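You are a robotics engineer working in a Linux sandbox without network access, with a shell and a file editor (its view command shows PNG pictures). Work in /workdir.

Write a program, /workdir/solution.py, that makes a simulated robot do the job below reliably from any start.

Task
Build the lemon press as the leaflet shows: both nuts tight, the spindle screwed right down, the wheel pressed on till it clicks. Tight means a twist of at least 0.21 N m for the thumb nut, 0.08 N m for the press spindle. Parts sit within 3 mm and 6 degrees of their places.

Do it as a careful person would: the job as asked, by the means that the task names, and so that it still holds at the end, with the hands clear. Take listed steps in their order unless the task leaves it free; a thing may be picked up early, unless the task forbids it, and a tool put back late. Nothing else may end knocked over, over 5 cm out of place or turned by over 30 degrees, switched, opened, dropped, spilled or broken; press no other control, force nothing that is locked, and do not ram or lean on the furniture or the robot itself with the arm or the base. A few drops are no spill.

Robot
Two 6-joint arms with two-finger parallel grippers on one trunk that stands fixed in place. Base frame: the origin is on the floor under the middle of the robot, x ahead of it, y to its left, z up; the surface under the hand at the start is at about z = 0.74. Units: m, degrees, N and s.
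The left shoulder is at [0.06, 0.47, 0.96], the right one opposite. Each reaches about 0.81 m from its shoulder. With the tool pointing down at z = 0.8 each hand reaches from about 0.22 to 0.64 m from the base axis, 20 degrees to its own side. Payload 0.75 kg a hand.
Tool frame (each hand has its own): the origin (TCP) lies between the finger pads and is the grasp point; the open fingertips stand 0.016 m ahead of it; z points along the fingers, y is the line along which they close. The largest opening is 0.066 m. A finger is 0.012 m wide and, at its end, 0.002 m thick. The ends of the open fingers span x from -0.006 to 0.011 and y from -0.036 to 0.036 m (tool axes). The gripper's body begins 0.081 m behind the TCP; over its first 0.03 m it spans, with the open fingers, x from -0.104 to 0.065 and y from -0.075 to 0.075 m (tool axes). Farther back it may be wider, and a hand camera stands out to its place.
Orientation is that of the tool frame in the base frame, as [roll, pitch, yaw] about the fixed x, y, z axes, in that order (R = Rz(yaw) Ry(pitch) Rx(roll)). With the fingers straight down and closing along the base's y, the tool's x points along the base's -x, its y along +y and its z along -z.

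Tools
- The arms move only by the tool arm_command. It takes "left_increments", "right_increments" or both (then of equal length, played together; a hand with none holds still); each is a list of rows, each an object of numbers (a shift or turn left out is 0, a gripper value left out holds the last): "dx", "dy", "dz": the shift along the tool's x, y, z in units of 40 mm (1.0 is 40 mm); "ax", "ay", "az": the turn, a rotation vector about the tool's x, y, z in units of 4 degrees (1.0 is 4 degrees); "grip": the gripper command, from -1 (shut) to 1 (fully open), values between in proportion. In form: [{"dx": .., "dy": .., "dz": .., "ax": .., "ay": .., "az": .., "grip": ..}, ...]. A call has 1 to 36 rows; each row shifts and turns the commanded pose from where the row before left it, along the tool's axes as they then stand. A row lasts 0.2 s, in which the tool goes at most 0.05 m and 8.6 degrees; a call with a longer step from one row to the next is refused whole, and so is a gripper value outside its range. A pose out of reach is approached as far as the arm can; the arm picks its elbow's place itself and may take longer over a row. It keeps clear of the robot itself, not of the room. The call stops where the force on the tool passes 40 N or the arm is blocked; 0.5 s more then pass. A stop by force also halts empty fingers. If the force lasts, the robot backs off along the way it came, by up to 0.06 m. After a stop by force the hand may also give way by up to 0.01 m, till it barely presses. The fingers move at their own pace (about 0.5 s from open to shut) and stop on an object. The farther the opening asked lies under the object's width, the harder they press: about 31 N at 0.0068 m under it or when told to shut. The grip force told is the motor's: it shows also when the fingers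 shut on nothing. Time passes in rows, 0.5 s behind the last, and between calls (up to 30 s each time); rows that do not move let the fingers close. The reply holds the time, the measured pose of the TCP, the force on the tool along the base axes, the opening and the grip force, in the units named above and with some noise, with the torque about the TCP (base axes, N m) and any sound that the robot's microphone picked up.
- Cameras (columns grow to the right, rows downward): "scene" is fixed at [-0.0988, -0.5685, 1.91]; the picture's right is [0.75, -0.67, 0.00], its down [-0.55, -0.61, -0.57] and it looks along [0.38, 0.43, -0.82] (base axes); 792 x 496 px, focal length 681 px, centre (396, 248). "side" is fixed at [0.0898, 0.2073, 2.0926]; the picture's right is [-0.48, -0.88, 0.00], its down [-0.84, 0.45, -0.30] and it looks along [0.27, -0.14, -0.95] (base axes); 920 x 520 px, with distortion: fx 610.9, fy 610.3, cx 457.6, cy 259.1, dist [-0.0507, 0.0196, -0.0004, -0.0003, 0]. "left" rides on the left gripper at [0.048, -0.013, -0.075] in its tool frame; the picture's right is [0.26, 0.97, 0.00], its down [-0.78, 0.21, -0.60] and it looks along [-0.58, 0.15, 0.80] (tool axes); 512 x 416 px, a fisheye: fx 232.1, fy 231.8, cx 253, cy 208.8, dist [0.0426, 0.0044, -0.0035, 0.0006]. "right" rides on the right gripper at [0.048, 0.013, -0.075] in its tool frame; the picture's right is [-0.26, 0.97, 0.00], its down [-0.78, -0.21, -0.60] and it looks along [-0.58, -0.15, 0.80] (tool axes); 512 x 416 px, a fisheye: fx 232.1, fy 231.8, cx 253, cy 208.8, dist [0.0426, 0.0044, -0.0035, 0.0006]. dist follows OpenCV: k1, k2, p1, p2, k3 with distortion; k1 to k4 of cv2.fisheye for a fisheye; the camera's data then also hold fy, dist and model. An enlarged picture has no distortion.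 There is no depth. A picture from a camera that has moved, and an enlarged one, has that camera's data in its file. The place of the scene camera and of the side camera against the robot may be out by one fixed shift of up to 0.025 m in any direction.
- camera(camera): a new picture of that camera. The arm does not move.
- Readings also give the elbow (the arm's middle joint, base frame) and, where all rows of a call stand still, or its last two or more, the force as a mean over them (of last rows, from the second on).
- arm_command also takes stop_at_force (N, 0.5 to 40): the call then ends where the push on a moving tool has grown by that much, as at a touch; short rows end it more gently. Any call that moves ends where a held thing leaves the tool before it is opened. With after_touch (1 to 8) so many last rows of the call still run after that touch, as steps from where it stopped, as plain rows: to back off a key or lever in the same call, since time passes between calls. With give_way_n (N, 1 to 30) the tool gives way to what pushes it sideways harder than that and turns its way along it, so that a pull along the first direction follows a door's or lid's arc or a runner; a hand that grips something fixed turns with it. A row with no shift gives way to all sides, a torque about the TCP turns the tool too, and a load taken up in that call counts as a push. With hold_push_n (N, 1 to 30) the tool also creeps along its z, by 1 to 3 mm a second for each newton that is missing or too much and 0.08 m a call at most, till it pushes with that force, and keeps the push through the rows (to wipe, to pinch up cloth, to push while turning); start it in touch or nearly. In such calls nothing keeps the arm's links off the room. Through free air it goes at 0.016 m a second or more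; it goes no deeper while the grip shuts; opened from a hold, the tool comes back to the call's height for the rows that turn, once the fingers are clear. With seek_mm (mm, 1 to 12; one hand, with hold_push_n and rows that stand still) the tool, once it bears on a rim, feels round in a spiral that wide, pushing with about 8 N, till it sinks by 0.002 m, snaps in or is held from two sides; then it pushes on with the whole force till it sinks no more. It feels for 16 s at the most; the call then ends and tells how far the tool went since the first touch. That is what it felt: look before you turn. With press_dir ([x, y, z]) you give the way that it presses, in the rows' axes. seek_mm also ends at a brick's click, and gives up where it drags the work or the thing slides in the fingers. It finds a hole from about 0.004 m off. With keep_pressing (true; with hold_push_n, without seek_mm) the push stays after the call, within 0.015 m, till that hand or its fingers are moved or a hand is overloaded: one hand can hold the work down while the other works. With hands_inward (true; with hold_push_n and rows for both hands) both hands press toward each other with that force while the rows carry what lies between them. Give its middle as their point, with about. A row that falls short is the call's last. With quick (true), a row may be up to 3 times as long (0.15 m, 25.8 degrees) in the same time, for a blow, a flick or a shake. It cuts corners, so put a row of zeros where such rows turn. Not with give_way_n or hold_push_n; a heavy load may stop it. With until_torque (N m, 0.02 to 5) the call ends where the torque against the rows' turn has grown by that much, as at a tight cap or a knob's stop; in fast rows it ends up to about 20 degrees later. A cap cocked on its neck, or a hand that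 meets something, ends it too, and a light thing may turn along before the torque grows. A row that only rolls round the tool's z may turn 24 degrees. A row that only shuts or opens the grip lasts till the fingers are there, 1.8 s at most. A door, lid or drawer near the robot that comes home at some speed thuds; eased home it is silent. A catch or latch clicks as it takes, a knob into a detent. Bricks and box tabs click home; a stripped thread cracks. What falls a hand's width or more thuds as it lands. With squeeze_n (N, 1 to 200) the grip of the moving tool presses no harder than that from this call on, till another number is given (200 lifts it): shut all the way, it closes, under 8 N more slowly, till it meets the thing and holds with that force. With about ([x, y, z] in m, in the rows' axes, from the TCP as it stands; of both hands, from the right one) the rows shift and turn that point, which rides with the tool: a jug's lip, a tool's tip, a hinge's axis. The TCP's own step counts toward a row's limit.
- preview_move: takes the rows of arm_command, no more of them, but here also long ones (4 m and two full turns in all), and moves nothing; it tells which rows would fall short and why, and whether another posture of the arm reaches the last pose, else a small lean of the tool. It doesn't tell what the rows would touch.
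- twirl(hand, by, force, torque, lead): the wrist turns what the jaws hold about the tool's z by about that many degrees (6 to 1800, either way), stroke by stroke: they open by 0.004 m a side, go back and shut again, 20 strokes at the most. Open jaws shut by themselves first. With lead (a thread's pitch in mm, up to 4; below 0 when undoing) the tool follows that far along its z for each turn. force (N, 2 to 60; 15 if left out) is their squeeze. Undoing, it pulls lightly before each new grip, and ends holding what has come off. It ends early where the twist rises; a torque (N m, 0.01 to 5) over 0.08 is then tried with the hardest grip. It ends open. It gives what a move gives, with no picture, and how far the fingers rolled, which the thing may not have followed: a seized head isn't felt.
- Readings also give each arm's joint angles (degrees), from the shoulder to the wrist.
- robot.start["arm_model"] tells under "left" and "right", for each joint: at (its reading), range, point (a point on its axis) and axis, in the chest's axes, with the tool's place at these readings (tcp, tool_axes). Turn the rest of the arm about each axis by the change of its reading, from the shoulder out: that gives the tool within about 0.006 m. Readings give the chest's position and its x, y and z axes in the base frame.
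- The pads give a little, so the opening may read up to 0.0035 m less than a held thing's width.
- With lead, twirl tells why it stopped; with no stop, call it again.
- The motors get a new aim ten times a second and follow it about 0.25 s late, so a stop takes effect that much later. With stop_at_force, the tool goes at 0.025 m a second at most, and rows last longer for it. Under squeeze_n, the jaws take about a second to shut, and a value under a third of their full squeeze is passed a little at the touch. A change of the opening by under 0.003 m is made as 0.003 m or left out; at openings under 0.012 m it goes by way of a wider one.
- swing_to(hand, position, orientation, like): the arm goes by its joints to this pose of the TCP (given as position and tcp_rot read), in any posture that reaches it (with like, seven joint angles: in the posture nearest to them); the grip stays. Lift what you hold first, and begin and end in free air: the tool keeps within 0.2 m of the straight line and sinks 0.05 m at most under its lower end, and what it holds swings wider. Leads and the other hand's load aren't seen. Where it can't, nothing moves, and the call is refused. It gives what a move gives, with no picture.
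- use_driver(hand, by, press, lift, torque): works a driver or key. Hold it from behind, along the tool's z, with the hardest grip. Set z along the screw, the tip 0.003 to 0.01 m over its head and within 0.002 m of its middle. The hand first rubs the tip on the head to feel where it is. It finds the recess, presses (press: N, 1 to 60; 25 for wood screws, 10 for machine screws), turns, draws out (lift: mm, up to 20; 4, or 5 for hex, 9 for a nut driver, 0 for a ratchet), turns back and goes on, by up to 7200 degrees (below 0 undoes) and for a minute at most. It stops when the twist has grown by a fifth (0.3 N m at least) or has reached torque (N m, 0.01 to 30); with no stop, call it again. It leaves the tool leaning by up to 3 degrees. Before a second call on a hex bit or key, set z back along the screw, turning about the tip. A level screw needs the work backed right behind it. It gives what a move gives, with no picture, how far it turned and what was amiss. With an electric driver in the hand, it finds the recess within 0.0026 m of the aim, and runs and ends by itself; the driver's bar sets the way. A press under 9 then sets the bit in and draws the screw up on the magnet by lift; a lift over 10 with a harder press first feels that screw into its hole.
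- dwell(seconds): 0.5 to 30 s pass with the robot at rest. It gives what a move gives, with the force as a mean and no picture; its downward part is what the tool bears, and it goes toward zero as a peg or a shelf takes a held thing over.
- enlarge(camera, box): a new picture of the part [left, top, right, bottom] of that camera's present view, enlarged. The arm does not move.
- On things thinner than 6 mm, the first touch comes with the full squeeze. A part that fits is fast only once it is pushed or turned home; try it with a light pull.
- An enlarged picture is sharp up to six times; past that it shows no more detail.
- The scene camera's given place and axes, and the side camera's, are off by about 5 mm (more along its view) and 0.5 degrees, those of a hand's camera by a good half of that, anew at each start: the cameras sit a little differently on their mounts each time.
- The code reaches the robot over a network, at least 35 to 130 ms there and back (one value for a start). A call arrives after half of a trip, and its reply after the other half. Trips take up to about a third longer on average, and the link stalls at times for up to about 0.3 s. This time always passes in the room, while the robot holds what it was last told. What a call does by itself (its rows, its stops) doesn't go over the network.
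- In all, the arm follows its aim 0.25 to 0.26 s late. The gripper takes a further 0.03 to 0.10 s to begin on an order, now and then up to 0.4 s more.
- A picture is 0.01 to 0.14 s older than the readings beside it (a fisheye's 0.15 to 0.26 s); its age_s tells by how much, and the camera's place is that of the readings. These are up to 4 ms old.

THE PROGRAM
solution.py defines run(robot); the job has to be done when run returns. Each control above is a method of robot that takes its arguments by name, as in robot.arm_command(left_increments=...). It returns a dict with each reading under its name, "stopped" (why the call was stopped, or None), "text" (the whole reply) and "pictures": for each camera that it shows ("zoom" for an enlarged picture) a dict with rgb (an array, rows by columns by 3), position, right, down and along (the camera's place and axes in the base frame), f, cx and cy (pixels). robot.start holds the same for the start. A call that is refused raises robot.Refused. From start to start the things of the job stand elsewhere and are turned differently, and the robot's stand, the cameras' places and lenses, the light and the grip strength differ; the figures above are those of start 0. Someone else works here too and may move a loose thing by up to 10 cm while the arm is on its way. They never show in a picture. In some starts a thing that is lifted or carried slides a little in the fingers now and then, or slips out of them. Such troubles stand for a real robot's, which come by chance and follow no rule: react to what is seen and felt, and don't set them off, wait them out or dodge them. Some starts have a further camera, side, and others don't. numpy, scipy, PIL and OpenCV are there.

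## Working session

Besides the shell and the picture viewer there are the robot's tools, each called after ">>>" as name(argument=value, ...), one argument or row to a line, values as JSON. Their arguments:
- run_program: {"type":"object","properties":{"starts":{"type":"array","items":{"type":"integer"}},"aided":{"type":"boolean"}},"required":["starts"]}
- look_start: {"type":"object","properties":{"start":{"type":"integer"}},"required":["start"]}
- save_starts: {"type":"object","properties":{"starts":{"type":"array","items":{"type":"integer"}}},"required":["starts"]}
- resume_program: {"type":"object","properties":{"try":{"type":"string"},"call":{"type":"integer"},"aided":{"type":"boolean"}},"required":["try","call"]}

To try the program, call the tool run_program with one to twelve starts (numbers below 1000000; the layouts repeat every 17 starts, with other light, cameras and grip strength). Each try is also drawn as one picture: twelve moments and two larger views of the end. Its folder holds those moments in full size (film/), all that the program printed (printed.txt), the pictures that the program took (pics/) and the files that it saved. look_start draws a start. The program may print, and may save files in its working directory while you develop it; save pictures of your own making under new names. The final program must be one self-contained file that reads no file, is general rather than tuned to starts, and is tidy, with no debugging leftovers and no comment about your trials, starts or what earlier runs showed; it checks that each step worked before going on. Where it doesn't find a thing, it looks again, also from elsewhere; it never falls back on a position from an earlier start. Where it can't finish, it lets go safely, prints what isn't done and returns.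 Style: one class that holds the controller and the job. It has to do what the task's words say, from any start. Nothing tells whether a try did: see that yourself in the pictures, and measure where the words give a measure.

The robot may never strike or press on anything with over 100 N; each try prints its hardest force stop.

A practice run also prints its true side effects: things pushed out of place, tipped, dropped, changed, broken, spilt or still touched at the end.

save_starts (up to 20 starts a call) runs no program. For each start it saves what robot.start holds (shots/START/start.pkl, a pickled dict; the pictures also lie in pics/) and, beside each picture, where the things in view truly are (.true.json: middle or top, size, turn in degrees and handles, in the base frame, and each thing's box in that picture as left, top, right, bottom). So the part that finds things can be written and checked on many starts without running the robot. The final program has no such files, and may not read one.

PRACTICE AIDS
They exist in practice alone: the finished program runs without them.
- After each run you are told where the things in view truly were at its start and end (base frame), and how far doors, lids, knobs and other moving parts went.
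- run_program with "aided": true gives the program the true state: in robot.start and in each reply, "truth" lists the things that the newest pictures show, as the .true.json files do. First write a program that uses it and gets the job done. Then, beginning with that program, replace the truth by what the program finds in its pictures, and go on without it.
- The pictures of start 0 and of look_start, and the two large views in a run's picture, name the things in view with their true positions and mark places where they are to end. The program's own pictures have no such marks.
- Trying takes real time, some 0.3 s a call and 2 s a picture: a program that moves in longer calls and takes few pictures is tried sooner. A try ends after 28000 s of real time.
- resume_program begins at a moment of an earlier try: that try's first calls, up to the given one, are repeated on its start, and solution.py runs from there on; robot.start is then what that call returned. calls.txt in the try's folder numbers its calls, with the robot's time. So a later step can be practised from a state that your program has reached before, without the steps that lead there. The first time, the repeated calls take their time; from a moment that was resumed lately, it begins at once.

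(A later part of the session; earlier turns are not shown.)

```bash
cd /workdir && cat src/55_plan.py src/65_screw.py
```

```text
    # ----------------------------------------------------------------------------------------------- planning

    def map_clutter(self, views):
        """Finds the table's edges and the room that other things take: all that no view sees the table through."""
        grid = np.stack(np.meshgrid(np.arange(180, 820, 8.0), np.arange(-760, 700, 8.0), TABLE + np.arange(0, 300, 15.0),
                                    indexing="ij"), axis=-1).astype(np.float32)
        free, taken = np.zeros(grid.shape[:3], bool), np.zeros(grid.shape[:2], int)
        for view in views:
            self.revisit(view)
            table, dark = self.colour_map(view, "table"), self.colour_map(view, "dark")
            pixels = self.project(view.picture, place_points(invert(self.where(view.camera)), grid))
            column, row = np.moveaxis(np.int32(pixels + 0.5).clip(0, np.subtract(dark.shape[::-1], 1)), -1, 0)
            inside = self.in_frame(view.picture, pixels)
            free |= inside & (cv2.erode(table, None) > 0.5)[row, column]
            known = self.silhouette(view, [body for body in self.bodies if body.shape and body.kind != "palm"])
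            strange = cv2.dilate(np.maximum(np.maximum(table, dark), known), np.ones((5, 5))) < 0.3
            taken += (inside & strange[row, column])[..., 0]
        self.revisit(self.latest)
        bare = grid[cv2.morphologyEx(np.uint8(free[..., 0]), cv2.MORPH_OPEN, np.ones((3, 3))) > 0][:, 0]
        self.front, self.left_edge = np.percentile(bare[:, 0], 0.5) - 6, np.percentile(bare[:, 1], 99.8)
        on_top = (grid[..., 0, 0] > self.front + 12) & (grid[..., 0, 1] < self.left_edge - 12)
        apart = cKDTree(self.obstacles(*self.arms.values())[:, :2]).query(grid[..., 0, :2])[0] > 14
        columns = cv2.morphologyEx(np.uint8((taken > 0) & ~free[..., 0] & on_top & apart), cv2.MORPH_OPEN, np.ones((2, 2)))
        solid = np.logical_and.accumulate(~free, axis=2) & (cv2.dilate(columns, None) > 0)[..., None]
        self.clutter = np.vstack([PLATFORM, grid[solid & ~binary_erosion(solid)] + 7 * UP])

    def obstacles(self, *apart):
        """Points on everything but these bodies and arms and what they carry."""
        left_out = {id(member) for body in apart for member in self.members(body)}
        return np.vstack([self.clutter] + [place_points(self.where(body), body.shape.skin[body.shape.normals[:, 2] > -0.9])
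                                           for body in self.bodies if body.shape and id(body) not in left_out])

    def room(self, arm, pose, opening, points, load=None, grazing=False):
        """How far a hand at a pose, and a load in it, stay from the table and from the points; 30 at most.
        Fingers that are allowed to graze need only just clear the table."""
        parts = [(arm.palm, pose)] + [(finger, pose @ shift(y=sign * opening / 2)) for sign, finger in zip((-1, 1), arm.fingers)]
        least = 30.0
        for part, at in parts + ([(load, pose @ load.pose)] if load else []):
            shape = part.shape
            height = (shape.corners @ at[2, :3]).min() + at[2, 3] - TABLE
            least = min(least, 12 * (height - 1) if grazing and part.kind == "finger" else height)
            near = points[np.abs((points - at[:3, 3]) @ at[:3, 2] - shape.middle[2]) < shape.half[2] + least]
            near = place_points(invert(at), near)
            gaps = (np.abs(near - shape.middle) - shape.half).max(axis=1)
            least = min(least, -depth_in(shape.planes, near[gaps < least]).max(initial=-30))
        return least

    def effort(self, arm, poses, reserve=True):
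        """How hard a hand finds it to take these poses: stretch, lean and twist. Infinite if it cannot,
        or if that leaves no reserve for corrections."""
        joints, spare = [], reserve * np.array([5, 4, 9, 5, 5, 5])
        for pose in poses:
            joints.append(self.joints_for(arm, pose))
            if joints[-1] is None or np.any(joints[-1] < LOWEST_JOINTS + spare) or np.any(joints[-1] > HIGHEST_JOINTS - spare):
                return np.inf
        _, _, elbow, roll, pitch, twist = np.abs(joints).T
        return ((max(0, 55 - elbow.min()) / 22) ** 2 + (angle_between(poses[0][:3, 2], -UP) / 40) ** 2
                + (twist.max() / 170) ** 4 + (roll.max() / 90) ** 2 + max(0, 30 - pitch.min()) / 15)

    @staticmethod
    def pick_poses(pose, rise):
        """The tool's poses for taking a thing: standing off, coming in, grasping, lifting."""
        return [pose @ shift(z=-STAND_OFF), pose @ shift(z=-STAND_OFF / 2), pose, shift(z=rise) @ pose]

    @staticmethod
    def put_poses(pose, goal):
        """The tool's poses for putting a thing in: hovering, going down, letting go, backing off."""
        return [shift(z=goal.entry + HOVER) @ pose, shift(z=goal.entry / 2 + goal.drop) @ pose,
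                shift(z=goal.drop) @ pose, shift(z=goal.drop) @ pose @ shift(z=-STAND_OFF)]

    def plan(self, body, start, goal, fresh=False):
        """The best arm, grasp and seat for taking a body from a pose, or from the hand that holds it, to a goal."""
        holder = next((arm for arm in self.arms.values() if arm.held is body and arm.side in goal.sides and not fresh), None)
        if holder and goal.parent and (holder.grasp.use not in goal.uses or self.is_askew(holder)):
            return None
        if holder:
            choices = [(holder, Record(**dict(vars(holder.grasp), pose=invert(body.pose))))]
        else:
            choices = [(self.arms[side], grasp) for side in goal.sides for grasp in GRASPS[body.kind] if grasp.use in goal.uses]
        seats, known, options = goal.seat @ np.array(goal.alike), {}, []
        rise = body.rise if fresh or all(arm.held is not body for arm in self.arms.values()) else 0

        def cached(name, arm, pose, compute):
            key = name, arm.side, (pose[:3].round(2) + 0.0).tobytes()
            if key not in known:
                known[key] = compute()
            return known[key]

        for arm, grasp in choices:
            pick = start @ grasp.pose
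            first = 0.0 if holder else self.effort(arm, self.pick_poses(pick, rise)) if pick[2, 2] < -0.55 else np.inf
            if first < np.inf:
                for seat, put in zip(seats, self.where(goal.parent) @ seats @ grasp.pose):
                    if put[2, 2] < -0.55:
                        second = cached("effort", arm, put, lambda: self.effort(arm, self.put_poses(put, goal), not holder))
                        wrist = abs(self.twist_of(arm, put) - self.twist_of(arm, pick)) / 400
                        options.append(Record(cost=first + second + wrist + grasp.cost, arm=arm, grasp=grasp, seat=seat, pick=pick, put=put))
        points = self.obstacles(body, *self.arms.values())
        at_pick = points if rise else self.obstacles(body, self.other(body.parent))
        own, best = place_points(start, body.shape.skin), None
        for option in sorted((option for option in options if option.cost < np.inf), key=lambda option: option.cost):
            if best and option.cost > best.cost - 0.02:
                break
            arm, grasp = option.arm, option.grasp
            room = cached("put", arm, option.put, lambda: min(
                self.room(arm, shift(z=3 * bool(holder)) @ pose, grasp.width + 2 * RELEASE, points, grazing=True)
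                for pose in self.put_poses(option.put, goal))) + bool(holder)
            if room > 1.2 and not holder:
                room = min(room, cached("pick", arm, option.pick, lambda: min(
                    [self.room(arm, pose, grasp.opening, at_pick, grazing=True) for pose in self.pick_poses(option.pick, rise)]
                    + [30 * (self.room(arm, option.pick, grasp.opening, own) > 1.2)])))
            option.cost += max(0, 7 - room) / 6 + max(0, 18 - room) / 60
            if room > 1.2 and (best is None or option.cost < best.cost):
                best = option
        return best

    @staticmethod
    def twist_of(arm, pose):
        """Roughly the wrist's angle for a pose of the tool."""
        outward = pose[:2, 3] - SHOULDER[arm.side][:2]
        return np.arctan2(outward[0] * pose[1, 1] - outward[1] * pose[0, 1], outward @ pose[:2, 1]) / RADIAN % 360 - 90

    def free_poses(self, body, sides, keep_clear):
        """Poses in which a body has room on the table, those first that are roomy and handy for these arms."""
        spots = np.array(list(itertools.product(np.arange(self.front, 640, 12), np.arange(-620, self.left_edge, 12))))
        others = cKDTree(np.vstack([self.obstacles(body, *self.arms.values())[:, :2], *keep_clear]))

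        def spare(points):
            return np.minimum(others.query(points)[0], np.minimum(points[:, 0] - self.front, self.left_edge - points[:, 1]) + 8)

        room = spare(spots) - body.shape.half[:2].min()
        cost = np.maximum(0, 45 - room) + sum(np.abs(length(spots - SHOULDER[side][:2]) - 420).clip(70) for side in sides) / 3
        tried = []
        for spot in spots[np.argsort(cost)][room[np.argsort(cost)] > 9]:
            if len(tried) < 8 and all(length(spot - other) > 40 for other in tried):
                poses = [on_table(*spot, yaw) @ shift(*-place_points(resting, body.shape.middle)[:2]) @ resting
                         for resting, period in RESTINGS[body.kind] for yaw in range(0, period or 1, 30)]
                poses = [pose for pose in poses if spare(place_points(pose, body.shape.skin[::5])[:, :2]).min() > 9]
                tried += [spot] * bool(poses)
                yield from poses

    def raised(self, arm, pose, height, pull):
        """Joint readings for the tool lifted to a height and drawn toward the shoulder, at least by the pull."""
        inward, rise = unit((SHOULDER[arm.side] - pose[:3, 3]) * [1, 1, 0]), max(0, height - pose[2, 3])
        for distance in np.arange(pull, 300 * bool(rise or pull), 10):
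            joints = self.joints_for(arm, shift(*inward * distance + rise * UP) @ pose)
            if joints is not None and joints[2] > LOWEST_JOINTS[2] + 5:
                return joints
        return self.line(arm, pose, pose, 1)[0]

    def route(self, arm, goal, opening):
        """Joint readings, one for each row, that take the tool to a pose clear of everything."""
        start, points = self.where(arm), self.obstacles(arm)
        slack = np.array([self.room(arm, pose, opening, points, arm.held) - 3 for pose in (start, goal)])

        def is_clear(path, margin):
            for k in np.argsort(np.arange(len(path)) % 4, kind="stable"):
                pose = self.pose_for(arm, path[k])
                away = [length(pose[:3, 3] - at[:3, 3]) + angle_between(pose[:3, 0], at[:3, 0]) for at in (start, goal)]
                if self.room(arm, pose, opening, points, arm.held) < min(margin, *(slack + 0.1 * np.array(away))):
                    return False
            return True

        def paths_between(first, last):
            for height, (slant, pull) in itertools.product(TABLE + np.array([0, 70, 110, 150, 190, 230, 280, 330]),
                                                           ((0, 0), (0, 70), (30, 30), (70, 70), (0, 160), (30, 160))):
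                stops = [arm.joints] + [self.raised(arm, *stop) for stop in ((first, 0, 0), (first, height, slant), (first, height, pull),
                                                                             (last, height, pull), (last, height, slant), (last, 0, 0))]
                stops += self.line(arm, goal, goal, 1)
                yield [joints for pair in zip(stops, stops[1:]) if np.abs(pair[1] - pair[0]).max() > 0.3
                       for joints in self.sweep(arm.side, *pair)] or stops[-1:]

        def roomier(pose):
            asides = [pose] + [shift(*step, 10) @ pose for step in circle(30, corners=12)]
            return max((aside for aside in asides if aside is pose or self.effort(arm, [aside], False) < np.inf),
                       key=lambda aside: min(20, self.room(arm, aside, opening, points, arm.held)))

        for margins, sidestep in (((22, 12, 5), False), ((12, 5, 1), True)):
            paths = sorted(paths_between(*map(roomier, (start, goal))) if sidestep else paths_between(start, goal), key=len)
            for margin, path in itertools.product(margins, paths):
                if is_clear(path, margin):
                    return path
        raise self.Trouble("there is no clear way for the hand")

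    def travel(self, arm, goal, opening=None):
        """Takes the tool to a pose through free air."""
        self.renew_aim(arm)
        path = self.route(arm, goal, max(arm.opening, opening or 0))
        before = path[max(0, len(path) - 3)]
        self.follow(arm, path, opening, rest=1)
        self.learn_friction(arm, before)
        arm.parked = False

    def park(self, *arms):
        for arm in arms:
            if not arm.parked:
                self.travel(arm, leaning(arm.side, SHOULDER[arm.side] * [1, 0.8, 1] + [190, 0, 50]))
                arm.parked = True


    # ----------------------------------------------------------------------------------------------- screwing

    @staticmethod
    def wound(arm):
        """How far the wrist has turned from the beginning of a stroke."""
        return arm.joints[5] * JOINT_SIGNS[arm.side][5] + STROKE / 2

    def stroke(self, arm, degrees, pace=23.0, **options):
        """Turns what the fingers hold and gives the twist that it then resists with."""
        reply = self.roll(arm, degrees, pace, **options)
        return max(reply[arm.side + "_ft_torque"][2], options.get("until_torque", 0) if reply["stopped"] else 0)

    def start_thread(self, arm, goal, seat):
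        """Works the load down to its thread, gives it the first turn under a light push and opens the fingers."""
        body, seat = arm.held, seat @ turn("z", self.wound(arm))
        self.travel(arm, self.above(arm, goal, seat, goal.entry + HOVER))
        self.watch_load(arm, goal.marks)
        self.enter(arm, goal, seat)
        for height in np.arange(goal.entry - goal.lead_in - 3.5, goal.thread + 4, -3.5):
            stage = self.above(arm, goal, seat, height)
            self.slide(arm, stage, 3)
            self.roll(arm, 60)
            self.roll(arm, -60)
            if self.where(arm)[2, 3] > stage[2, 3] + 4.5:
                self.back_out(arm, goal, seat, "sticks in its hole")
        if self.lower(arm, self.above(arm, goal, seat, goal.thread - 3), 3) > 6.5:
            self.back_out(arm, goal, seat, "sticks before its thread")
        self.roll(arm, STROKE, until_torque=0.2)
        self.watch_load(arm)
        height = (invert(self.where(goal.parent)) @ self.where(body))[2, 3]
        self.put(body, goal.parent, shift(*seat[:2, 3], height), [0.2, 0.2, 1, 0.2, 0.2, 0])
        arm.held = None
        self.slide(arm, self.where(arm))
        self.set_grip(arm, arm.grasp.opening)

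    def take_thread(self, arm, body, goal, squeeze):
        """Winds the wrist back and shuts the fingers on a part that sits on its thread, wherever the hand is."""
        grasp = next(grasp for grasp in GRASPS[body.kind] if grasp.use == "twirl")

        def wound_back():
            pose = self.where(body) @ grasp.pose
            joints = self.line(arm, pose, pose, 1)[0]
            return pose @ turn("z", -joints[5] * JOINT_SIGNS[arm.side][5] - STROKE / 2)

        if length(self.where(arm)[:3, 3] - wound_back()[:3, 3]) > 12:
            self.park(self.other(arm))
            self.close_in(arm, body, Record(**dict(vars(grasp), pose=invert(self.where(body)) @ wound_back())))
        if arm.opening < grasp.width + 4:
            self.set_grip(arm, grasp.opening)
        self.renew_aim(arm)
        sunk = wound_back()[2, 3] - self.where(arm)[2, 3]
        if sunk > 0.5:
            self.slide(arm, shift(z=sunk + 1) @ self.where(arm), 2, rest=1)
        self.roll(arm, -self.wound(arm), rest=2)
        self.loosen(body, [0, 0, 1 + goal.pitch / 2, 0, 0, 0])
        if not self.sight(self.look(arm), body):
            self.let_go(arm, grasp.opening)
            self.lost = body
            raise self.Trouble(f"the {body.kind} is not on its thread")
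        self.settle(arm, wound_back(), 0.9, height=0.6)
        self.set_grip(arm, 0, squeeze_n=squeeze)
        if abs(arm.opening + 1 - grasp.width) > 3:
            self.let_go(arm, grasp.opening)
            raise self.Trouble(f"the fingers missed the {body.kind}")

    def catch_thread(self, arm, body, goal):
        """Lifts a part that has slid past the start of its thread, and lets it down on that slowly."""
        for height in (goal.thread + 4, goal.thread - 3):
            before = self.where(arm)
            self.slide(arm, shift(z=goal.seat[2, 3] + height - body.pose[2, 3]) @ before, 1.2, rest=1)
            body.pose = shift(z=self.where(arm)[2, 3] - before[2, 3]) @ body.pose
        self.loosen(body, [0, 0, 2, 0, 0, 0])

    def screw_home(self, body, goal):
        """Runs a part down its thread with a light grip, then tightens it in small steps, well past its torque."""
        arm = self.arms[min(goal.sides, key=lambda side: length(self.where(body)[:3, 3] - SHOULDER[side]))]
        try:
            for _ in range(int(1.5 * goal.thread / goal.pitch * 360 / STROKE) + 3):
                self.take_thread(arm, body, goal, LIGHT_GRIP)
                near = body.pose[2, 3] < goal.seat[2, 3] + 2 + goal.pitch
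                if self.stroke(arm, STROKE, 12 if near else 23, until_torque=0.13) >= 0.13:
                    break
            else:
                self.catch_thread(arm, body, goal)
                raise self.Trouble(f"the {body.kind} does not come to its stop")
            self.take_thread(arm, body, goal, goal.grip)
            twists = []
            while len(twists) < 13 and max(twists, default=0) < goal.torque + 0.13:
                twists.append(self.stroke(arm, 2))
            self.roll(arm, (arm.joints - arm.aim)[5] * JOINT_SIGNS[arm.side][5])
        finally:
            self.set_grip(arm, 2 * body.shape.half[0] + 14, squeeze_n=HARD_GRIP)
        if body.pose[2, 3] > goal.seat[2, 3] + 3 or max(twists) < goal.torque + 0.06:
            raise self.Trouble(f"the {body.kind} is not tight")
        self.let_go(arm, arm.opening)
```

```bash
cd /workdir && cat src/60_handling.py
```

```text
    # ----------------------------------------------------------------------------------------------- handling

    def look(self, arm):
        arm.view = self.make_view(self.robot.camera(camera=arm.side)["pictures"][arm.side], arm.camera)
        return arm.view

    def confirm(self, view, body, *spreads):
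        """Looks for a body where it should be, allowing it more play only where that fits clearly better.
        True if it shows there in its colours."""
        recall = best = self.remember()
        needed = 0.55
        for spread in spreads or [np.zeros(6)]:
            self.loosen(body, spread)
            share = self.observe(view, body)
            if share > needed and self.resemblance(view, [body])[1] > max(0.15, 1.1 - share):
                best, needed = self.remember(), share + 0.13
            recall()
            if needed > 0.88:
                break
        best()
        return best is not recall

    def root_of(self, body):
        return body if body.parent is None or body.parent.kind == "arm" else self.root_of(body.parent)

    def sight(self, view, body):
        """True if a resting body, or what it stands in, shows about where it should be."""
        root = self.root_of(body)
        if root.parent is not None:
            return self.confirm(view, body, *SLIPS)
        nudge = FLAT * [1, 1, 0, 0, 0, 40 / root.shape.radius]
        found = self.confirm(view, root, 0.4 * nudge, 4 * nudge)
        return found if root is body else self.confirm(view, body)

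    def shows(self, arm, marks):
        """True if enough of one of the marks lies open to the arm's camera to tell where it is."""
        return any(len(self.edges(arm.view, mark.shape, invert(self.where(arm.camera)) @ self.where(mark),
                                  self.screens(arm.camera, mark))[0]) > 70 for mark in marks)

    def vantage(self, arm, hover, marks):
        """The pose nearest to a hover from which the marks show past the load."""
        points = self.obstacles(arm, self.other(arm))
        offsets = sorted(itertools.product((0, -45, 45, -90, 90), (0, -45, 45, -90, 90), (0, 45, 120, 160)), key=length)
        try:
            for offset in offsets:
                pose = shift(*offset) @ hover
                if self.effort(arm, [pose]) < np.inf and (not any(offset) or self.room(arm, pose, arm.opening, points, arm.held) > 8):
                    arm.joints = self.joints_for(arm, pose)
                    if self.shows(arm, marks):
                        return pose
        finally:
            arm.joints = self.latest.stances[BOTH.index(arm.side)][0]
        return hover

    def holds(self, arm, view):
        return arm.opening > arm.grasp.width - 7 and self.confirm(view, arm.held, *SLIPS)

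    @staticmethod
    def is_askew(arm):
        """True if the load has turned so far in the fingers that it has to be taken anew."""
        return angle_between(arm.held.pose[:3, 2], arm.grasp.pose[2, :3]) > (6 if arm.grasp.use == "twirl" else 20)

    def watch_load(self, arm, marks=()):
        """Looks how the load sits in the fingers and where the marks are that it is to meet."""
        view = self.look(arm)
        if not self.holds(arm, view):
            raise self.Trouble(f"the {arm.held.kind} is not in the fingers as it should be")
        if marks and not any([self.sight(view, marks[0])] + [self.confirm(view, mark) for mark in marks[1:]]) \
                and self.shows(arm, marks):
            self.lost = self.root_of(marks[0])
            raise self.Trouble(f"the {marks[0].kind} is not where it was")

    def close_in(self, arm, body, grasp):
        """Brings the open fingers round a body by sight and shuts them."""
        planned = self.where(body) @ grasp.pose
        self.travel(arm, planned @ shift(z=-STAND_OFF), grasp.opening)
        for distance in (STAND_OFF / 2, 0):
            if not self.sight(self.look(arm), body):
                self.lost = body
                raise self.Trouble(f"the {body.kind} is not where it was")
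            goal = self.where(body) @ grasp.pose
            if np.abs(twist_between(planned, goal)).max() > 9:
                raise self.Trouble(f"the {body.kind} has been moved")
            if not distance:
                self.settle(arm, goal @ shift(z=-STAND_OFF / 2), 2.5)
            self.slide(arm, goal @ shift(z=-distance - 1), 7, rest=1)
        self.settle(arm, goal, 0.9 if grasp.use == "twirl" else 1.2, height=0.6)
        self.set_grip(arm, 0)
        if abs(arm.opening + 1.5 - grasp.width) > 4:
            self.let_go(arm, grasp.opening)
            raise self.Trouble(f"the fingers missed the {body.kind}")

    def pick(self, arm, body, grasp):
        """Takes a body from where it rests, or from the other hand."""
        giver = self.other(arm)
        if giver.held is not body:
            self.park(giver)
        self.close_in(arm, body, grasp)
        along = twist_between(self.where(arm), self.where(body) @ grasp.pose) * [1, 0, 1, 0, 1, 0]
        self.put(body, arm, pose_of(along) @ invert(grasp.pose), [0.5, 0.25, 0.5, 1.5, 0.7, 0.7], kept=[1, 0, 1, 0, 1, 0])
        arm.held, arm.grasp = body, grasp
        if giver.held is body:
            self.let_go(giver, giver.grasp.opening + 10)
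            self.park(giver)
        else:
            self.slide(arm, shift(z=body.rise) @ self.where(arm), 6, rest=1)
        self.watch_load(arm)

    def let_go(self, arm, opening):
        arm.held, arm.aim_known = None, False
        self.set_grip(arm, opening)
        self.slide(arm, self.where(arm) @ shift(z=-STAND_OFF), 9, rest=1)

    def other(self, arm):
        return self.arms["right" if arm.side == "left" else "left"]

    def lower(self, arm, pose, speed=4.0):
        """Goes down to a pose in short stages, pressing a little if need be, and tells how far above it the tool stays."""
        distance = self.where(arm)[2, 3] - pose[2, 3]
        for height in np.linspace(distance, 0, int(max(distance, 0) / 18) + 2)[1:]:
            stage = shift(z=height) @ pose
            self.slide(arm, stage, speed)
            lag = self.where(arm)[2, 3] - stage[2, 3]
            if lag > (5 if height else 2):
                self.play([(arm, [arm.aim + (self.line(arm, stage, stage, 1)[0] - arm.joints) * min(1, 6 / lag)])])
                if self.where(arm)[2, 3] > stage[2, 3] + 5:
                    break
        return self.where(arm)[2, 3] - pose[2, 3]

    def above(self, arm, goal, seat, height):
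        """The tool's pose that holds its load at a height over its seat."""
        return self.where(goal.parent) @ shift(z=height) @ seat @ invert(arm.held.pose)

    def line_up(self, arm, goal, seat, aside=(0, 0)):
        """Brings the load's foot by sight to just over where it enters."""
        for _ in range(3):
            self.slide(arm, self.above(arm, goal, seat, goal.entry + 7), 6, rest=1)
            before = self.above(arm, goal, seat, 0)
            self.watch_load(arm, goal.marks)
            if np.abs(twist_between(before, self.above(arm, goal, seat, 0))).max() < 2.5:
                break
        foot = place_points(arm.held.pose @ invert(seat), (seat @ shift(*arm.held.shape.middle))[:3, 3] * [1, 1, 0]
                            + UP * place_points(seat, arm.held.shape.corners)[:, 2].min())
        self.settle(arm, shift(*aside) @ self.above(arm, goal, seat, goal.entry + 3), 0.7, foot,
                    arm.held.shape.half[0] * (arm.held.kind not in ROUND))

    def enter(self, arm, goal, seat):
        """Starts the load into its seat, trying a little aside where it bears on a rim or gives way in the fingers."""
        depth = min(goal.lead_in, goal.entry - goal.drop)
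        for aside in itertools.islice(goal.pecks, len(PECKS)):
            self.line_up(arm, goal, seat, aside)
            if goal.parent and self.is_askew(arm):
                self.back_out(arm, goal, seat, "has turned in the fingers")
            lag = self.lower(arm, shift(*aside) @ self.above(arm, goal, seat, goal.entry - depth))
            if depth < 4:
                return
            if lag < 0.5 * depth:
                self.watch_load(arm)
                load = invert(self.where(goal.parent)) @ self.where(arm.held)
                if place_points(load - seat, arm.held.shape.corners)[:, 2].max() < goal.entry - depth + goal.slack:
                    return
        self.back_out(arm, goal, seat, "does not go in")

    def back_out(self, arm, goal, seat, complaint):
        """Lifts a load that is stuck straight out of its seat, and raises Trouble."""
        load = invert(self.where(goal.parent)) @ self.where(arm.held)
        rise = goal.entry + HOVER - place_points(load - seat, arm.held.shape.corners)[:, 2].min()
        self.slide(arm, shift(z=rise) @ self.where(arm), 7)
        raise self.Trouble(f"the {arm.held.kind} {complaint}")

    def put_in(self, arm, goal, seat):
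        """Lowers the load into its seat and lets go."""
        body = arm.held
        self.enter(arm, goal, seat)
        if self.lower(arm, self.above(arm, goal, seat, goal.drop - 1.5), 6) > 4.5:
            self.back_out(arm, goal, seat, "sticks on its way in")
        self.release(arm, goal, seat)
        self.check_seat(arm, body, goal)

    def release(self, arm, goal, seat):
        self.put(arm.held, goal.parent, seat, goal.play, kept=FLAT * (goal.parent is None))
        arm.held.rise = max(RISE, goal.entry + 10)
        self.let_go(arm, arm.grasp.width + 2 * RELEASE)

    @staticmethod
    def seated(body, goal):
        """True if the belief has the body in its seat."""
        if goal.parent is None or body.parent is not goal.parent or goal.loose:
            return False
        offset = place_points(body.pose, body.shape.middle) - place_points(goal.seat, body.shape.middle)
        offset[2] -= np.clip(offset[2], 0, goal.thread)
        turns = [twist_between(goal.seat @ alike, body.pose)[3:] * [1, 1, body.kind not in ROUND] for alike in goal.alike]
        return length(offset) < 2.6 and length(np.array(turns)).min() < 5

    def check_seat(self, arm, body, goal):
        """Raises Trouble unless the body shows in its seat."""
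        view = self.look(arm)
        for mark in goal.marks:
            self.confirm(view, mark)
        recall = self.remember()
        if not (self.confirm(view, body, *SEAT_DOUBTS) if goal.parent else self.sight(view, body)):
            self.lost = body
            raise self.Trouble(f"the {body.kind} is not where it was put")
        if goal.parent:
            if not self.seated(body, goal):
                raise self.Trouble(f"the {body.kind} is not seated")
            recall()
            self.confirm(view, body)

    @staticmethod
    def goal_for(body, parent, seat, **details):
        """Where a body is to go. Heights are counted from the seat: at the entry it meets its counterpart, at the drop
        it is let go, at the thread it begins to screw. It goes freely by the lead-in at least, and has caught on
        something if a corner stays behind by more than the slack. The play tells how loosely it sits. The marks are
        looked at on the way in. A push fit is loose until it has snapped in."""
        return Record(**{**dict(parent=parent, seat=seat, alike=ALIKE[body.kind], entry=0.0, drop=0.0, thread=0.0,
                                lead_in=7.0, slack=5.5, play=FLAT * [0.4, 0.4, 0, 0, 0, 0.5], marks=[], loose=False,
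                                sides=BOTH, uses=("carry", "twirl"), pecks=itertools.cycle(PECKS), finish=None), **details})

    def set_aside(self, body, goal, keep_clear=()):
        """Moves a body to a free spot on the table from where one grasp takes it to its goal, if it has one."""
        holders = [arm for arm in self.arms.values() if arm.held is body]
        for sides in (goal.sides, BOTH, *([side] for side in BOTH)):
            for pose in self.free_poses(body, sides, keep_clear):
                stop = self.goal_for(body, None, pose, uses=("carry", "twirl", "shift"), sides=[arm.side for arm in holders] or BOTH)
                if self.plan(body, self.where(body), stop) and (goal.seat is None or self.plan(body, pose, goal, fresh=True)):
                    return self.carry(body, stop)
        for arm in holders:
            self.lost = body
            self.put_down(arm)
        raise self.Trouble(f"no hand can take the {body.kind} where it belongs")

    def fetch(self, body, goal):
        """Takes a body and holds it over its goal; gives the arm and the seat."""
        if self.is_missing(body):
            self.lost = self.root_of(body)
            raise self.Trouble(f"the {self.lost.kind} has not been found")
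        plan = self.plan(body, self.where(body), goal)
        if plan is None:
            self.set_aside(body, goal)
            plan = self.plan(body, self.where(body), goal)
        if plan and plan.arm.held is not body:
            self.pick(plan.arm, body, plan.grasp)
            plan = self.plan(body, self.where(body), goal)
        if plan is None:
            raise self.Trouble(f"the {body.kind} cannot be taken to its place from where it is")
        arm, seat = plan.arm, plan.seat
        if goal.parent:
            body.places = [(goal.parent, seat)] + [place for place in body.places if place[0] is not goal.parent]
        self.park(self.other(arm))
        hover = self.above(arm, goal, seat, goal.entry + HOVER)
        vantage = self.vantage(arm, hover, goal.marks) if goal.marks else hover
        self.travel(arm, vantage)
        self.watch_load(arm, goal.marks)
        moved = self.above(arm, goal, seat, goal.entry + HOVER)
        if np.abs(twist_between(vantage, moved)).max() > 8:
            self.travel(arm, moved)
        return arm, seat

    def carry(self, body, goal):
        if not self.seated(body, goal):
            arm, seat = self.fetch(body, goal)
            (goal.finish or self.put_in)(arm, goal, seat)

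    def persist(self, action, *arguments):
        """Tries an action until it works, and between tries sorts out what has gone wrong."""
        for tries_left in range(8, -1, -1):
            try:
                return action(*arguments)
            except self.Trouble:
                if not tries_left:
                    raise
            self.recover()

    def put_down(self, arm):
        """Lowers whatever the fingers hold onto a free part of the table until it touches, and lets go."""
        body, tool = arm.held, self.where(arm)
        height = length(place_points(body.pose, body.shape.corners)).max() + 10
        for spot in self.free_poses(body, [arm.side], ()):
            for pose in (shift(*spot[:3, 3] - self.where(body)[:3, 3]) @ tool, leaning(arm.side, spot[:3, 3])):
                steps = [shift(z=TABLE + z - pose[2, 3]) @ pose for z in np.arange(height, 20, -5)]
                if self.effort(arm, steps) < np.inf and self.room(arm, steps[-1], WIDEST, self.obstacles(arm), grazing=True) > 3:
                    self.travel(arm, steps[0])
                    any(self.lower(arm, step) > 3.5 for step in steps)
                    self.put(body, None, self.where(body), np.zeros(6))
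                    return self.let_go(arm, min(WIDEST, arm.opening + 20))
        raise self.Trouble(f"there is no room to put the {body.kind} down")

    def recover(self):
        """Frees a hand whose load is gone or askew, and searches for what is missing."""
        for arm in self.arms.values():
            if arm.held and not self.holds(arm, self.look(arm)):
                self.lost = arm.held
                if arm.opening > 0.2:
                    self.put_down(arm)
                else:
                    self.put(self.lost, None, self.where(self.lost), np.zeros(6))
                    arm.held = None
        if self.lost:
            self.search(self.lost)
            self.lost = None
```

```bash
cd /workdir && cat src/70_job.py final.py; cat scene.py t44.py t45.py
```

```text
    # ---------------------------------------------------------------------------------------------- searching

    def view_from(self, arm, pose):
        self.park(self.other(arm))
        self.travel(arm, pose, None if arm.held else WIDEST)
        return self.look(arm)

    def scan(self, stations):
        """Views of the table from those stations at which the hands have room."""
        poses = [(self.arms[side], shift(x, sign * y, z) @ turn("y", 180 - tilt) @ turn("z", sign * twist))
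                 for side, sign in zip(BOTH, (-1, 1)) for x, y, z, tilt, twist in stations]
        return [self.view_from(arm, pose) for arm, pose in poses
                if self.room(arm, pose, WIDEST, self.obstacles(*self.arms.values()), arm.held) > 20]

    def survey(self):
        """Finds the parts and what else stands on the table, and calibrates the arms on them.
        A part that stays hidden is searched for again when its turn comes."""
        views, missing = [], [body for body in self.bodies if body.kind in RESTINGS and body.parent is None]
        for stations in STATIONS:
            if missing:
                views += self.scan(stations)
                for view in views[::2]:
                    self.revisit(view)
                    for finger in view.camera.parent.fingers:
                        self.observe(view, finger)
                missing = [body for body in missing if not self.find(body, views, RESTINGS[body.kind][:1])]
        if self.is_missing(self.base):
            raise self.Trouble("the base cannot be found")
        self.map_clutter(views)

    def look_round(self, spot):
        """Views of a spot from up to three sides, by the hand that is nearer to it."""
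        arm, views = min(self.arms.values(), key=lambda arm: length(spot - SHOULDER[arm.side]) + 150 * bool(arm.held)), []
        for twist in (0, 70, -70):
            poses = [leaning(arm.side, spot, tilt, twist) @ shift(z=-distance) for distance in (140, 210, 280) for tilt in range(0, 49, 12)]
            pose = next((pose for pose in poses if self.effort(arm, [pose]) < np.inf
                         and self.room(arm, pose, WIDEST, self.obstacles(arm), arm.held) > 25), None)
            if pose is not None:
                views.append(self.view_from(arm, pose))
        return views

    def count_sightings(self, views, test, *arguments):
        count = 0
        for view in views:
            self.revisit(view)
            count += test(view, *arguments)
        self.revisit(self.latest)
        return count

    def search_near(self, body, spot, restings):
        """Looks for a body round a spot: where it is believed to be, in the places made for it, and on the table."""
        views = self.look_round(spot)
        if body.parent is None and self.count_sightings(views, self.sight, body) > 1:
            return True
        for parent, pose in body.places:
            if length(self.where(parent)[:3, 3] - spot) < 200:
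                self.put(body, parent, pose, np.zeros(6))
                if not self.count_sightings(views, self.sight, self.root_of(parent)):
                    self.search(self.root_of(parent))
                if self.count_sightings(views, self.confirm, body, *SEAT_DOUBTS) > 1:
                    return True
        self.put(body, None, AWAY, np.zeros(6))
        body.rise = RISE
        return self.find(body, views, restings)

    def search(self, body):
        """Looks for a body near where it last was, then all over the table."""
        if not self.is_missing(body):
            body.last_seen = self.where(body)
        restings = RESTINGS[body.kind]
        if body.last_seen is not None:
            restings = [(turn("z", yaw_of(body.last_seen @ invert(resting)) - period / 2) @ resting, period) for resting, period in restings]
            if self.search_near(body, body.last_seen[:3, 3] * [1, 1, 0] + (TABLE + 30) * UP, restings):
                return
        if not any(self.find(body, self.scan(stations), restings) for stations in STATIONS):
            raise self.Trouble(f"the {body.kind} cannot be found")
        skin = self.skin_of(body, body.pose)[0]
        own = cKDTree(skin[:, :2]).query(self.clutter[:, :2])[0] < 22
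        if self.clutter[own, 2].max(initial=0) < skin[:, 2].max() + 60:
            self.clutter = self.clutter[~own]

    # ------------------------------------------------------------------------------------------------ the base

    def base_path(self, target, bend):
        """Poses of the base on its way to a target; the bend tells how late it moves sideways."""
        start = self.where(self.base)
        step = np.r_[target[:2, 3] - start[:2, 3], yaw_of(invert(start) @ target)]
        return [on_table(*np.r_[start[:2, 3], yaw_of(start)] + step * [share, share ** bend, share ** bend])
                for share in np.linspace(0, 1, 25)]

    def awkwardness(self, pose):
        """How badly a base at this pose suits the arms: the left works upright all over the pan, the right at its rod."""
        left, right = (length((pose[:3, 3] - SHOULDER[side])[:2]) for side in ("left", "right"))
        rod = length((place_points(pose, np.array([ROD_OFFSET, 0, 0])) - SHOULDER["right"])[:2])
        overhang = self.front - place_points(pose, self.base.shape.corners[:12])[:, 0].min()
        return (2 * max(0, left - 535) + 0.5 * max(0, right - 570) + 2 * max(0, overhang + 8) + 0.5 * abs(yaw_of(pose) + 90)
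                + 10 * (max(0, left - 562) + max(0, rod - 565) + max(0, overhang - 25)))

    def plan_base(self):
        """The way to the handiest place that the base can be drawn to without meeting anything but the nuts."""
        others = cKDTree(self.obstacles(self.base, *self.nuts, *self.arms.values())[:, :2])
        outline = self.base.shape.points[self.base.shape.points[:, 2] < 2]
        least = min(9, others.query(place_points(self.where(self.base), outline)[:, :2])[0].min() - 1)
        targets = [on_table(*pose) for pose in itertools.product(range(320, 460, 6), range(-40, 170, 6), range(-120, -59, 6))]
        best, best_cost = None, np.inf
        for cost, target in sorted(((self.awkwardness(target), target) for target in targets), key=lambda pair: pair[0]):
            if cost >= best_cost:
                break
            spare = others.query(place_points(target, outline)[:, :2])[0].min()
            cost += 2 * max(0, 25 - spare)
            if spare > 9 and cost < best_cost:
                for path in (self.base_path(target, bend) for bend in (1, 2.5, 0.5)):
                    if others.query(np.vstack([place_points(pose, outline)[:, :2] for pose in path]))[0].min() > least:
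                        best, best_cost = path, cost
                        break
        if best is None:
            raise self.Trouble("there is no room for the base within reach")
        return best

    def rod_grasp(self, arm, path):
        """The grasp of the rod on an arm's side that serves all along the base's way."""
        points = self.obstacles(*self.arms.values(), self.base)
        own = self.skin_of(self.base, path[0])[0]
        grasps = [grasp for grasp in GRASPS["base"] if (grasp.pose[0, 3] > 0) == (arm.side == "right")]
        efforts = [self.effort(arm, self.pick_poses(path[0] @ grasp.pose, 0) + self.pick_poses(path[-1] @ grasp.pose, 0))
                   + abs((path[0] @ grasp.pose)[0, 0]) for grasp in grasps]
        for k in np.argsort(efforts)[:np.isfinite(efforts).sum()]:
            pose, opening = path[0] @ grasps[k].pose, grasps[k].opening
            if (self.room(arm, pose, opening, own) > 4 and min(self.room(arm, at, opening, points) for at in self.pick_poses(pose, 0)) > 6
                    and self.room(arm, pose, opening, self.obstacles(arm, self.base)) > 25):
                return grasps[k]
        raise self.Trouble("the base's rods are out of reach")

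    def draw_base_near(self):
        """Clears the nuts out of the way and draws the base by both rods to where the hands can work upright."""
        path = self.plan_base()
        if self.awkwardness(self.where(self.base)) < self.awkwardness(path[-1]) + 22:
            return
        swept = [place_points(pose, self.base.shape.skin[::20])[:, :2] for pose in path[::3] + [on_table(self.front + 95, 10, 90)]]
        self.nuts.sort(key=lambda nut: -self.where(nut)[1, 3])
        for nut, side in zip(self.nuts, BOTH):
            if min(length(points - self.where(nut)[:2, 3]).min() for points in swept) < 40:
                self.set_aside(nut, self.goal_for(nut, None, None, sides=[side]), swept)
        arms = list(self.arms.values())
        self.park(*arms)
        try:
            for arm in arms:
                arm.grasp = self.rod_grasp(arm, path)
                self.close_in(arm, self.base, arm.grasp)
            grips = [invert(self.where(self.base)) @ self.where(arm) for arm in arms]
            path = [pose @ pose_of(share * twist_between(path[0], self.where(self.base))) for pose, share in zip(path, np.linspace(1, 0, len(path)))]
            self.play([(arm, self.aims_along(arm, [self.line(arm, pose @ grip, pose @ grip, 1)[0] for pose in path]))
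                       for arm, grip in zip(arms, grips)])
            self.play([(arm, np.linspace(arm.aim, arm.aim + self.line(arm, path[-1] @ grip, path[-1] @ grip, 1)[0] - arm.joints, 4))
                       for arm, grip in zip(arms, grips)])
        finally:
            holding = [arm for arm in arms if 2 < arm.opening < 12]
            if len(holding) == 2:
                left, right = (place_points(self.where(arm), np.array([3, 0, 4.1])) for arm in arms)
                self.put(self.base, None, on_table(*(left + right)[:2] / 2, np.arctan2(*(right - left)[1::-1]) / RADIAN),
                         FLAT * [2, 2, 0, 0, 0, 1])
            for arm in holding:
                self.play([(arm, [arm.joints + self.leads(arm, arm.joints).mean(axis=0)])])
                self.let_go(arm, arm.grasp.opening)
        for arm in arms:
            if not self.sight(self.look(arm), self.base):
                self.lost = self.base
                raise self.Trouble("the base is not where it was drawn to")
        if self.awkwardness(self.where(self.base)) > self.awkwardness(path[-1]) + 30:
            raise self.Trouble("the base has not come along")

    # ------------------------------------------------------------------------------------------------- the job

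    def fit_pan(self):
        """The base is drawn near before the pan goes on, and again after it, as the pan may have been in its way."""
        self.persist(self.draw_base_near)
        self.persist(self.carry, self.pan, self.goal_for(self.pan, self.base, shift(z=PLATE_TOP), entry=8, marks=[self.base]))
        self.persist(self.draw_base_near)

    def fit_staves(self):
        for stave, angle in zip(self.staves, range(90, 450, 36)):
            seat = turn("z", angle) @ shift(POCKET_RADIUS, 0, PAN_FLOOR) @ turn("z", 90)
            self.persist(self.carry, stave, self.goal_for(stave, self.pan, seat, entry=BOSS_TOP - PAN_FLOOR, marks=[self.base, self.pan],
                                                          play=[0.4, 0.4, 0.1, 0.5, 0.5, 1.5]))

    def fit_hoop(self):
        seat = shift(z=PAN_FLOOR + STAVE_LENGTH + 3 - HOOP_HEIGHT)
        self.persist(self.carry, self.hoop, self.goal_for(self.hoop, self.pan, seat, entry=12, drop=5, marks=[self.base, self.pan],
                                                          play=[0.7, 0.7, 0.2, 0.2, 0.2, 0]))

    def fit_ram(self):
        self.persist(self.carry, self.ram, self.goal_for(self.ram, self.pan, shift(z=BOSS_TOP), entry=54, slack=2.8,
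                                                         marks=[self.base, self.pan, self.hoop], play=[0.8, 0.8, 0.2, 0.1, 0.1, 0]))

    def fit_tubes(self):
        for tube, x in zip(self.tubes, (-ROD_OFFSET, ROD_OFFSET)):
            self.persist(self.carry, tube, self.goal_for(tube, self.base, shift(x, 0, PLATE_TOP), entry=ROD_TOP - PLATE_TOP,
                                                         marks=[self.base, self.pan]))

    def fit_beam(self):
        height = PLATE_TOP + TUBE_LENGTH
        self.persist(self.carry, self.beam, self.goal_for(self.beam, self.base, shift(z=height), entry=ROD_TOP - height,
                                                          marks=[self.base, self.pan, *self.tubes], play=[0.3, 0.3, 0.2, 0.2, 0.1, 0.2]))

    def fit_nuts(self):
        height = PLATE_TOP + TUBE_LENGTH + BEAM_HEIGHT
        for nut, x, side in zip(self.nuts, (-ROD_OFFSET, ROD_OFFSET), BOTH):
            goal = self.goal_for(nut, self.base, shift(x, 0, height), entry=ROD_TOP - height, lead_in=4.5, thread=8.7,
                                 uses=["twirl"], sides=[side], marks=[self.base, self.beam], finish=self.start_thread,
                                 pitch=1.25, torque=0.21, grip=HARD_GRIP)
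            self.persist(self.carry, nut, goal)
            self.persist(self.screw_home, nut, goal)

    def offer(self, arm, goal, seat):
        """The load stays where it is, for the other hand to take."""

    def bring_spindle(self, goal):
        """The spindle lies on its side, so the right hand takes it by the thread and offers its collar to the left.
        If it sits askew in the left hand, that hands it back first."""
        left, meeting = self.arms["left"], shift(self.where(self.base)[0, 3], 0, TABLE + 205) @ turn("x", -45)
        if not self.seated(self.spindle, goal) and (left.held is not self.spindle or self.is_askew(left)):
            for side in BOTH if left.held is self.spindle else ["right"]:
                self.carry(self.spindle, self.goal_for(self.spindle, None, meeting, uses=["offer"], sides=[side], finish=self.offer))
        self.carry(self.spindle, goal)

    def fit_spindle(self):
        height = PLATE_TOP + BOSS_TOP + RAM_HEIGHT + THREAD_LENGTH
        goal = self.goal_for(self.spindle, self.base, shift(z=height), entry=PLATE_TOP + TUBE_LENGTH + BEAM_HEIGHT + THREAD_LENGTH - height,
                             thread=10.0, uses=["twirl"], sides=["left"], marks=[self.base, self.beam], finish=self.start_thread,
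                             pitch=2.0, torque=0.08, grip=LIGHT_GRIP)
        self.persist(self.bring_spindle, goal)
        self.persist(self.screw_home, self.spindle, goal)

    def press_on(self, arm, goal, seat):
        """Sets the load on its peg and presses ever harder until it clicks."""
        body = arm.held
        self.enter(arm, goal, seat)
        self.lower(arm, self.above(arm, goal, seat, 2))
        try:
            for force in (8, 13, *range(17, 40, 3)):
                if goal.loose:
                    self.push(arm, self.where(body)[:3, 3], force)
                    goal.loose = not self.has_clicked()
        except self.Trouble:
            goal.loose = not self.has_clicked()
        self.push(arm, self.where(body)[:3, 3], 0)
        if goal.loose:
            raise self.Trouble(f"the {body.kind} does not click")
        self.release(arm, goal, seat)
        self.check_seat(arm, body, goal)

    def has_clicked(self):
        return "snap" in self.latest.heard or "click" in self.latest.heard

    def fit_wheel(self):
        self.persist(self.carry, self.wheel, self.goal_for(self.wheel, self.spindle, shift(z=COLLAR_HEIGHT), entry=STUB_TOP - COLLAR_HEIGHT,
                                                           loose=True, marks=[self.base, self.beam, self.spindle], finish=self.press_on))

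    def stand_down(self):
        """Puts down what the hands still hold and takes them clear."""
        for arm in self.arms.values():
            try:
                if arm.held and arm.opening > 0.2:
                    self.put_down(arm)
                elif arm.opening < 12:
                    self.let_go(arm, 30)
                arm.held = None
                self.park(arm)
            except self.Trouble as trouble:
                print(f"The {arm.side} hand is not clear: {trouble}.")

    def build(self):
        """Goes through the leaflet's steps and tells what is not done, should one of them fail."""
        steps = [("finding the parts", self.survey), ("the pan", self.fit_pan), ("the staves", self.fit_staves),
                 ("the hoop", self.fit_hoop), ("the ram", self.fit_ram), ("the tubes", self.fit_tubes), ("the beam", self.fit_beam),
                 ("the nuts", self.fit_nuts), ("the spindle", self.fit_spindle), ("the wheel", self.fit_wheel)]
        try:
            while steps:
                steps[0][1]()
                del steps[0]
            print("The press is built.")
        except self.Trouble as trouble:
            print(f"Stopped because {trouble}. Not done: {', '.join(name for name, _ in steps)}.")
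        self.stand_down()
def run(robot):
    PressBuilder(robot).build()
# passive scene: the recorded belief at a look, everything hung on the room
from off import *
import re,glob
np.set_printoptions(precision=2,suppress=True,linewidth=200)
_b={}
def load(run):
    if _b.get('run')!=run: _b.update(run=run,rec=pickle.load(open(f'/workdir/runs/{run}/rec.pkl','rb')),log=open(f'/workdir/runs/{run}/log.txt').read())
    return _b['rec'],_b['log']
def scene(run,k):
    rec,_=load(run)
    if 'b' not in _b: _b['b']=PressBuilder(Record(start=dict(rec[0]))); _b['par']=[x.parent for x in _b['b'].bodies]
    b=_b['b']; b.covariance=np.zeros_like(b.covariance)
    j=k
    while 'left_position' not in rec[j]: j-=1
    for a in b.arms.values(): a.errors=np.zeros(12); a.table_colour=None
    b.note(rec[j]); b.covariance[:]=0
    B=rec[k]['belief']; side,p=list(rec[k]['pictures'].items())[0]
    for x,(kd,T) in zip(b.bodies,B):
        assert x.kind==kd
        if kd in('camera','palm','finger'): x.pose=invert(b.where(x.parent))@T
        elif kd!='foot': x.parent=None; x.pose=T
    first=next(r for r in rec[1:] if side in r['pictures'])['pictures'][side]
    b.colour_map(b.make_view(dict(first,rgb=cv2.imdecode(first['rgb'],1)),b.arms[side].camera),'dark')
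    return b,b.make_view(dict(p,rgb=cv2.imdecode(p['rgb'],1)),b.arms[side].camera),b.arms[side]
def measure(b,v,body,spread):
    b.loosen(body,spread); s=b.observe(v,body); return s
def done_runs(): return [d.split('/')[-2] for d in sorted(glob.glob('/workdir/runs/0[12][0-9]_*/printed.txt')) if d>'/workdir/runs/019' and 'DONE' in open(d).read()]
from scene import *
for run in done_runs():
    rec,L=load(run); part=L.split('===== fit_wheel')[1]
    k=int(re.findall(r'\[(\d+)\] confirm wheel',part)[-1]); b,v,arm=scene(run,k)
    cam=b.where(arm.camera); u=unit((b.where(b.wheel)[:3,3]-cam[:3,3])*[1,1,0]); A=np.array([u,np.cross(UP,u),UP])
    base0=b.where(b.base); sb=measure(b,v,b.base,[1,1,1,.3,.3,.3]); mv=b.where(b.base)@invert(base0)
    for x in (b.beam,b.wheel,b.spindle,*b.nuts): x.pose=mv@x.pose
    w0=b.where(b.wheel); sw=measure(b,v,b.wheel,[2,2,.01,0,0,0]); 
    m0=b.where(b.beam); sm=measure(b,v,b.beam,[1,1,.01,0,0,.3])
    w1=b.where(b.wheel); sw=measure(b,v,b.wheel,[2,2,2,2,2,0]); 
    print(run,arm.side[0],f'{sb:.2f} {sw:.2f} {sm:.2f}','wheel-seat',A@(w1-w0)[:3,3],'beam',A@(b.where(b.beam)-m0)[:3,3],'free',A@(b.where(b.wheel)-w0)[:3,3],A@b.where(b.wheel)[:3,2]/RADIAN*[1,1,0],'sp',A@(w0-b.where(b.base))[:3,3])
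from scene import *
ims=[]
for run in ['019_start20','020_start40','019_start23']:
    rec,L=load(run); part=L.split('===== fit_wheel')[1]
    ks=list(dict.fromkeys(map(int,re.findall(r'\[(\d+)\] confirm wheel',part))))
    for k in (ks[0],ks[2],ks[-1]):
        b,v,arm=scene(run,k); c=b.project(v.picture,(invert(b.where(arm.camera))@b.where(b.wheel)@shift(z=10))[:3,3]).astype(int)
        im=draw(b,v,[b.wheel],scale=3,col=(0,255,0)); x,y=np.maximum(c-[100,80],0)*3
        ims.append(im[y:y+480,x:x+600])
mont(ims,'v/a.png',3,1)
```

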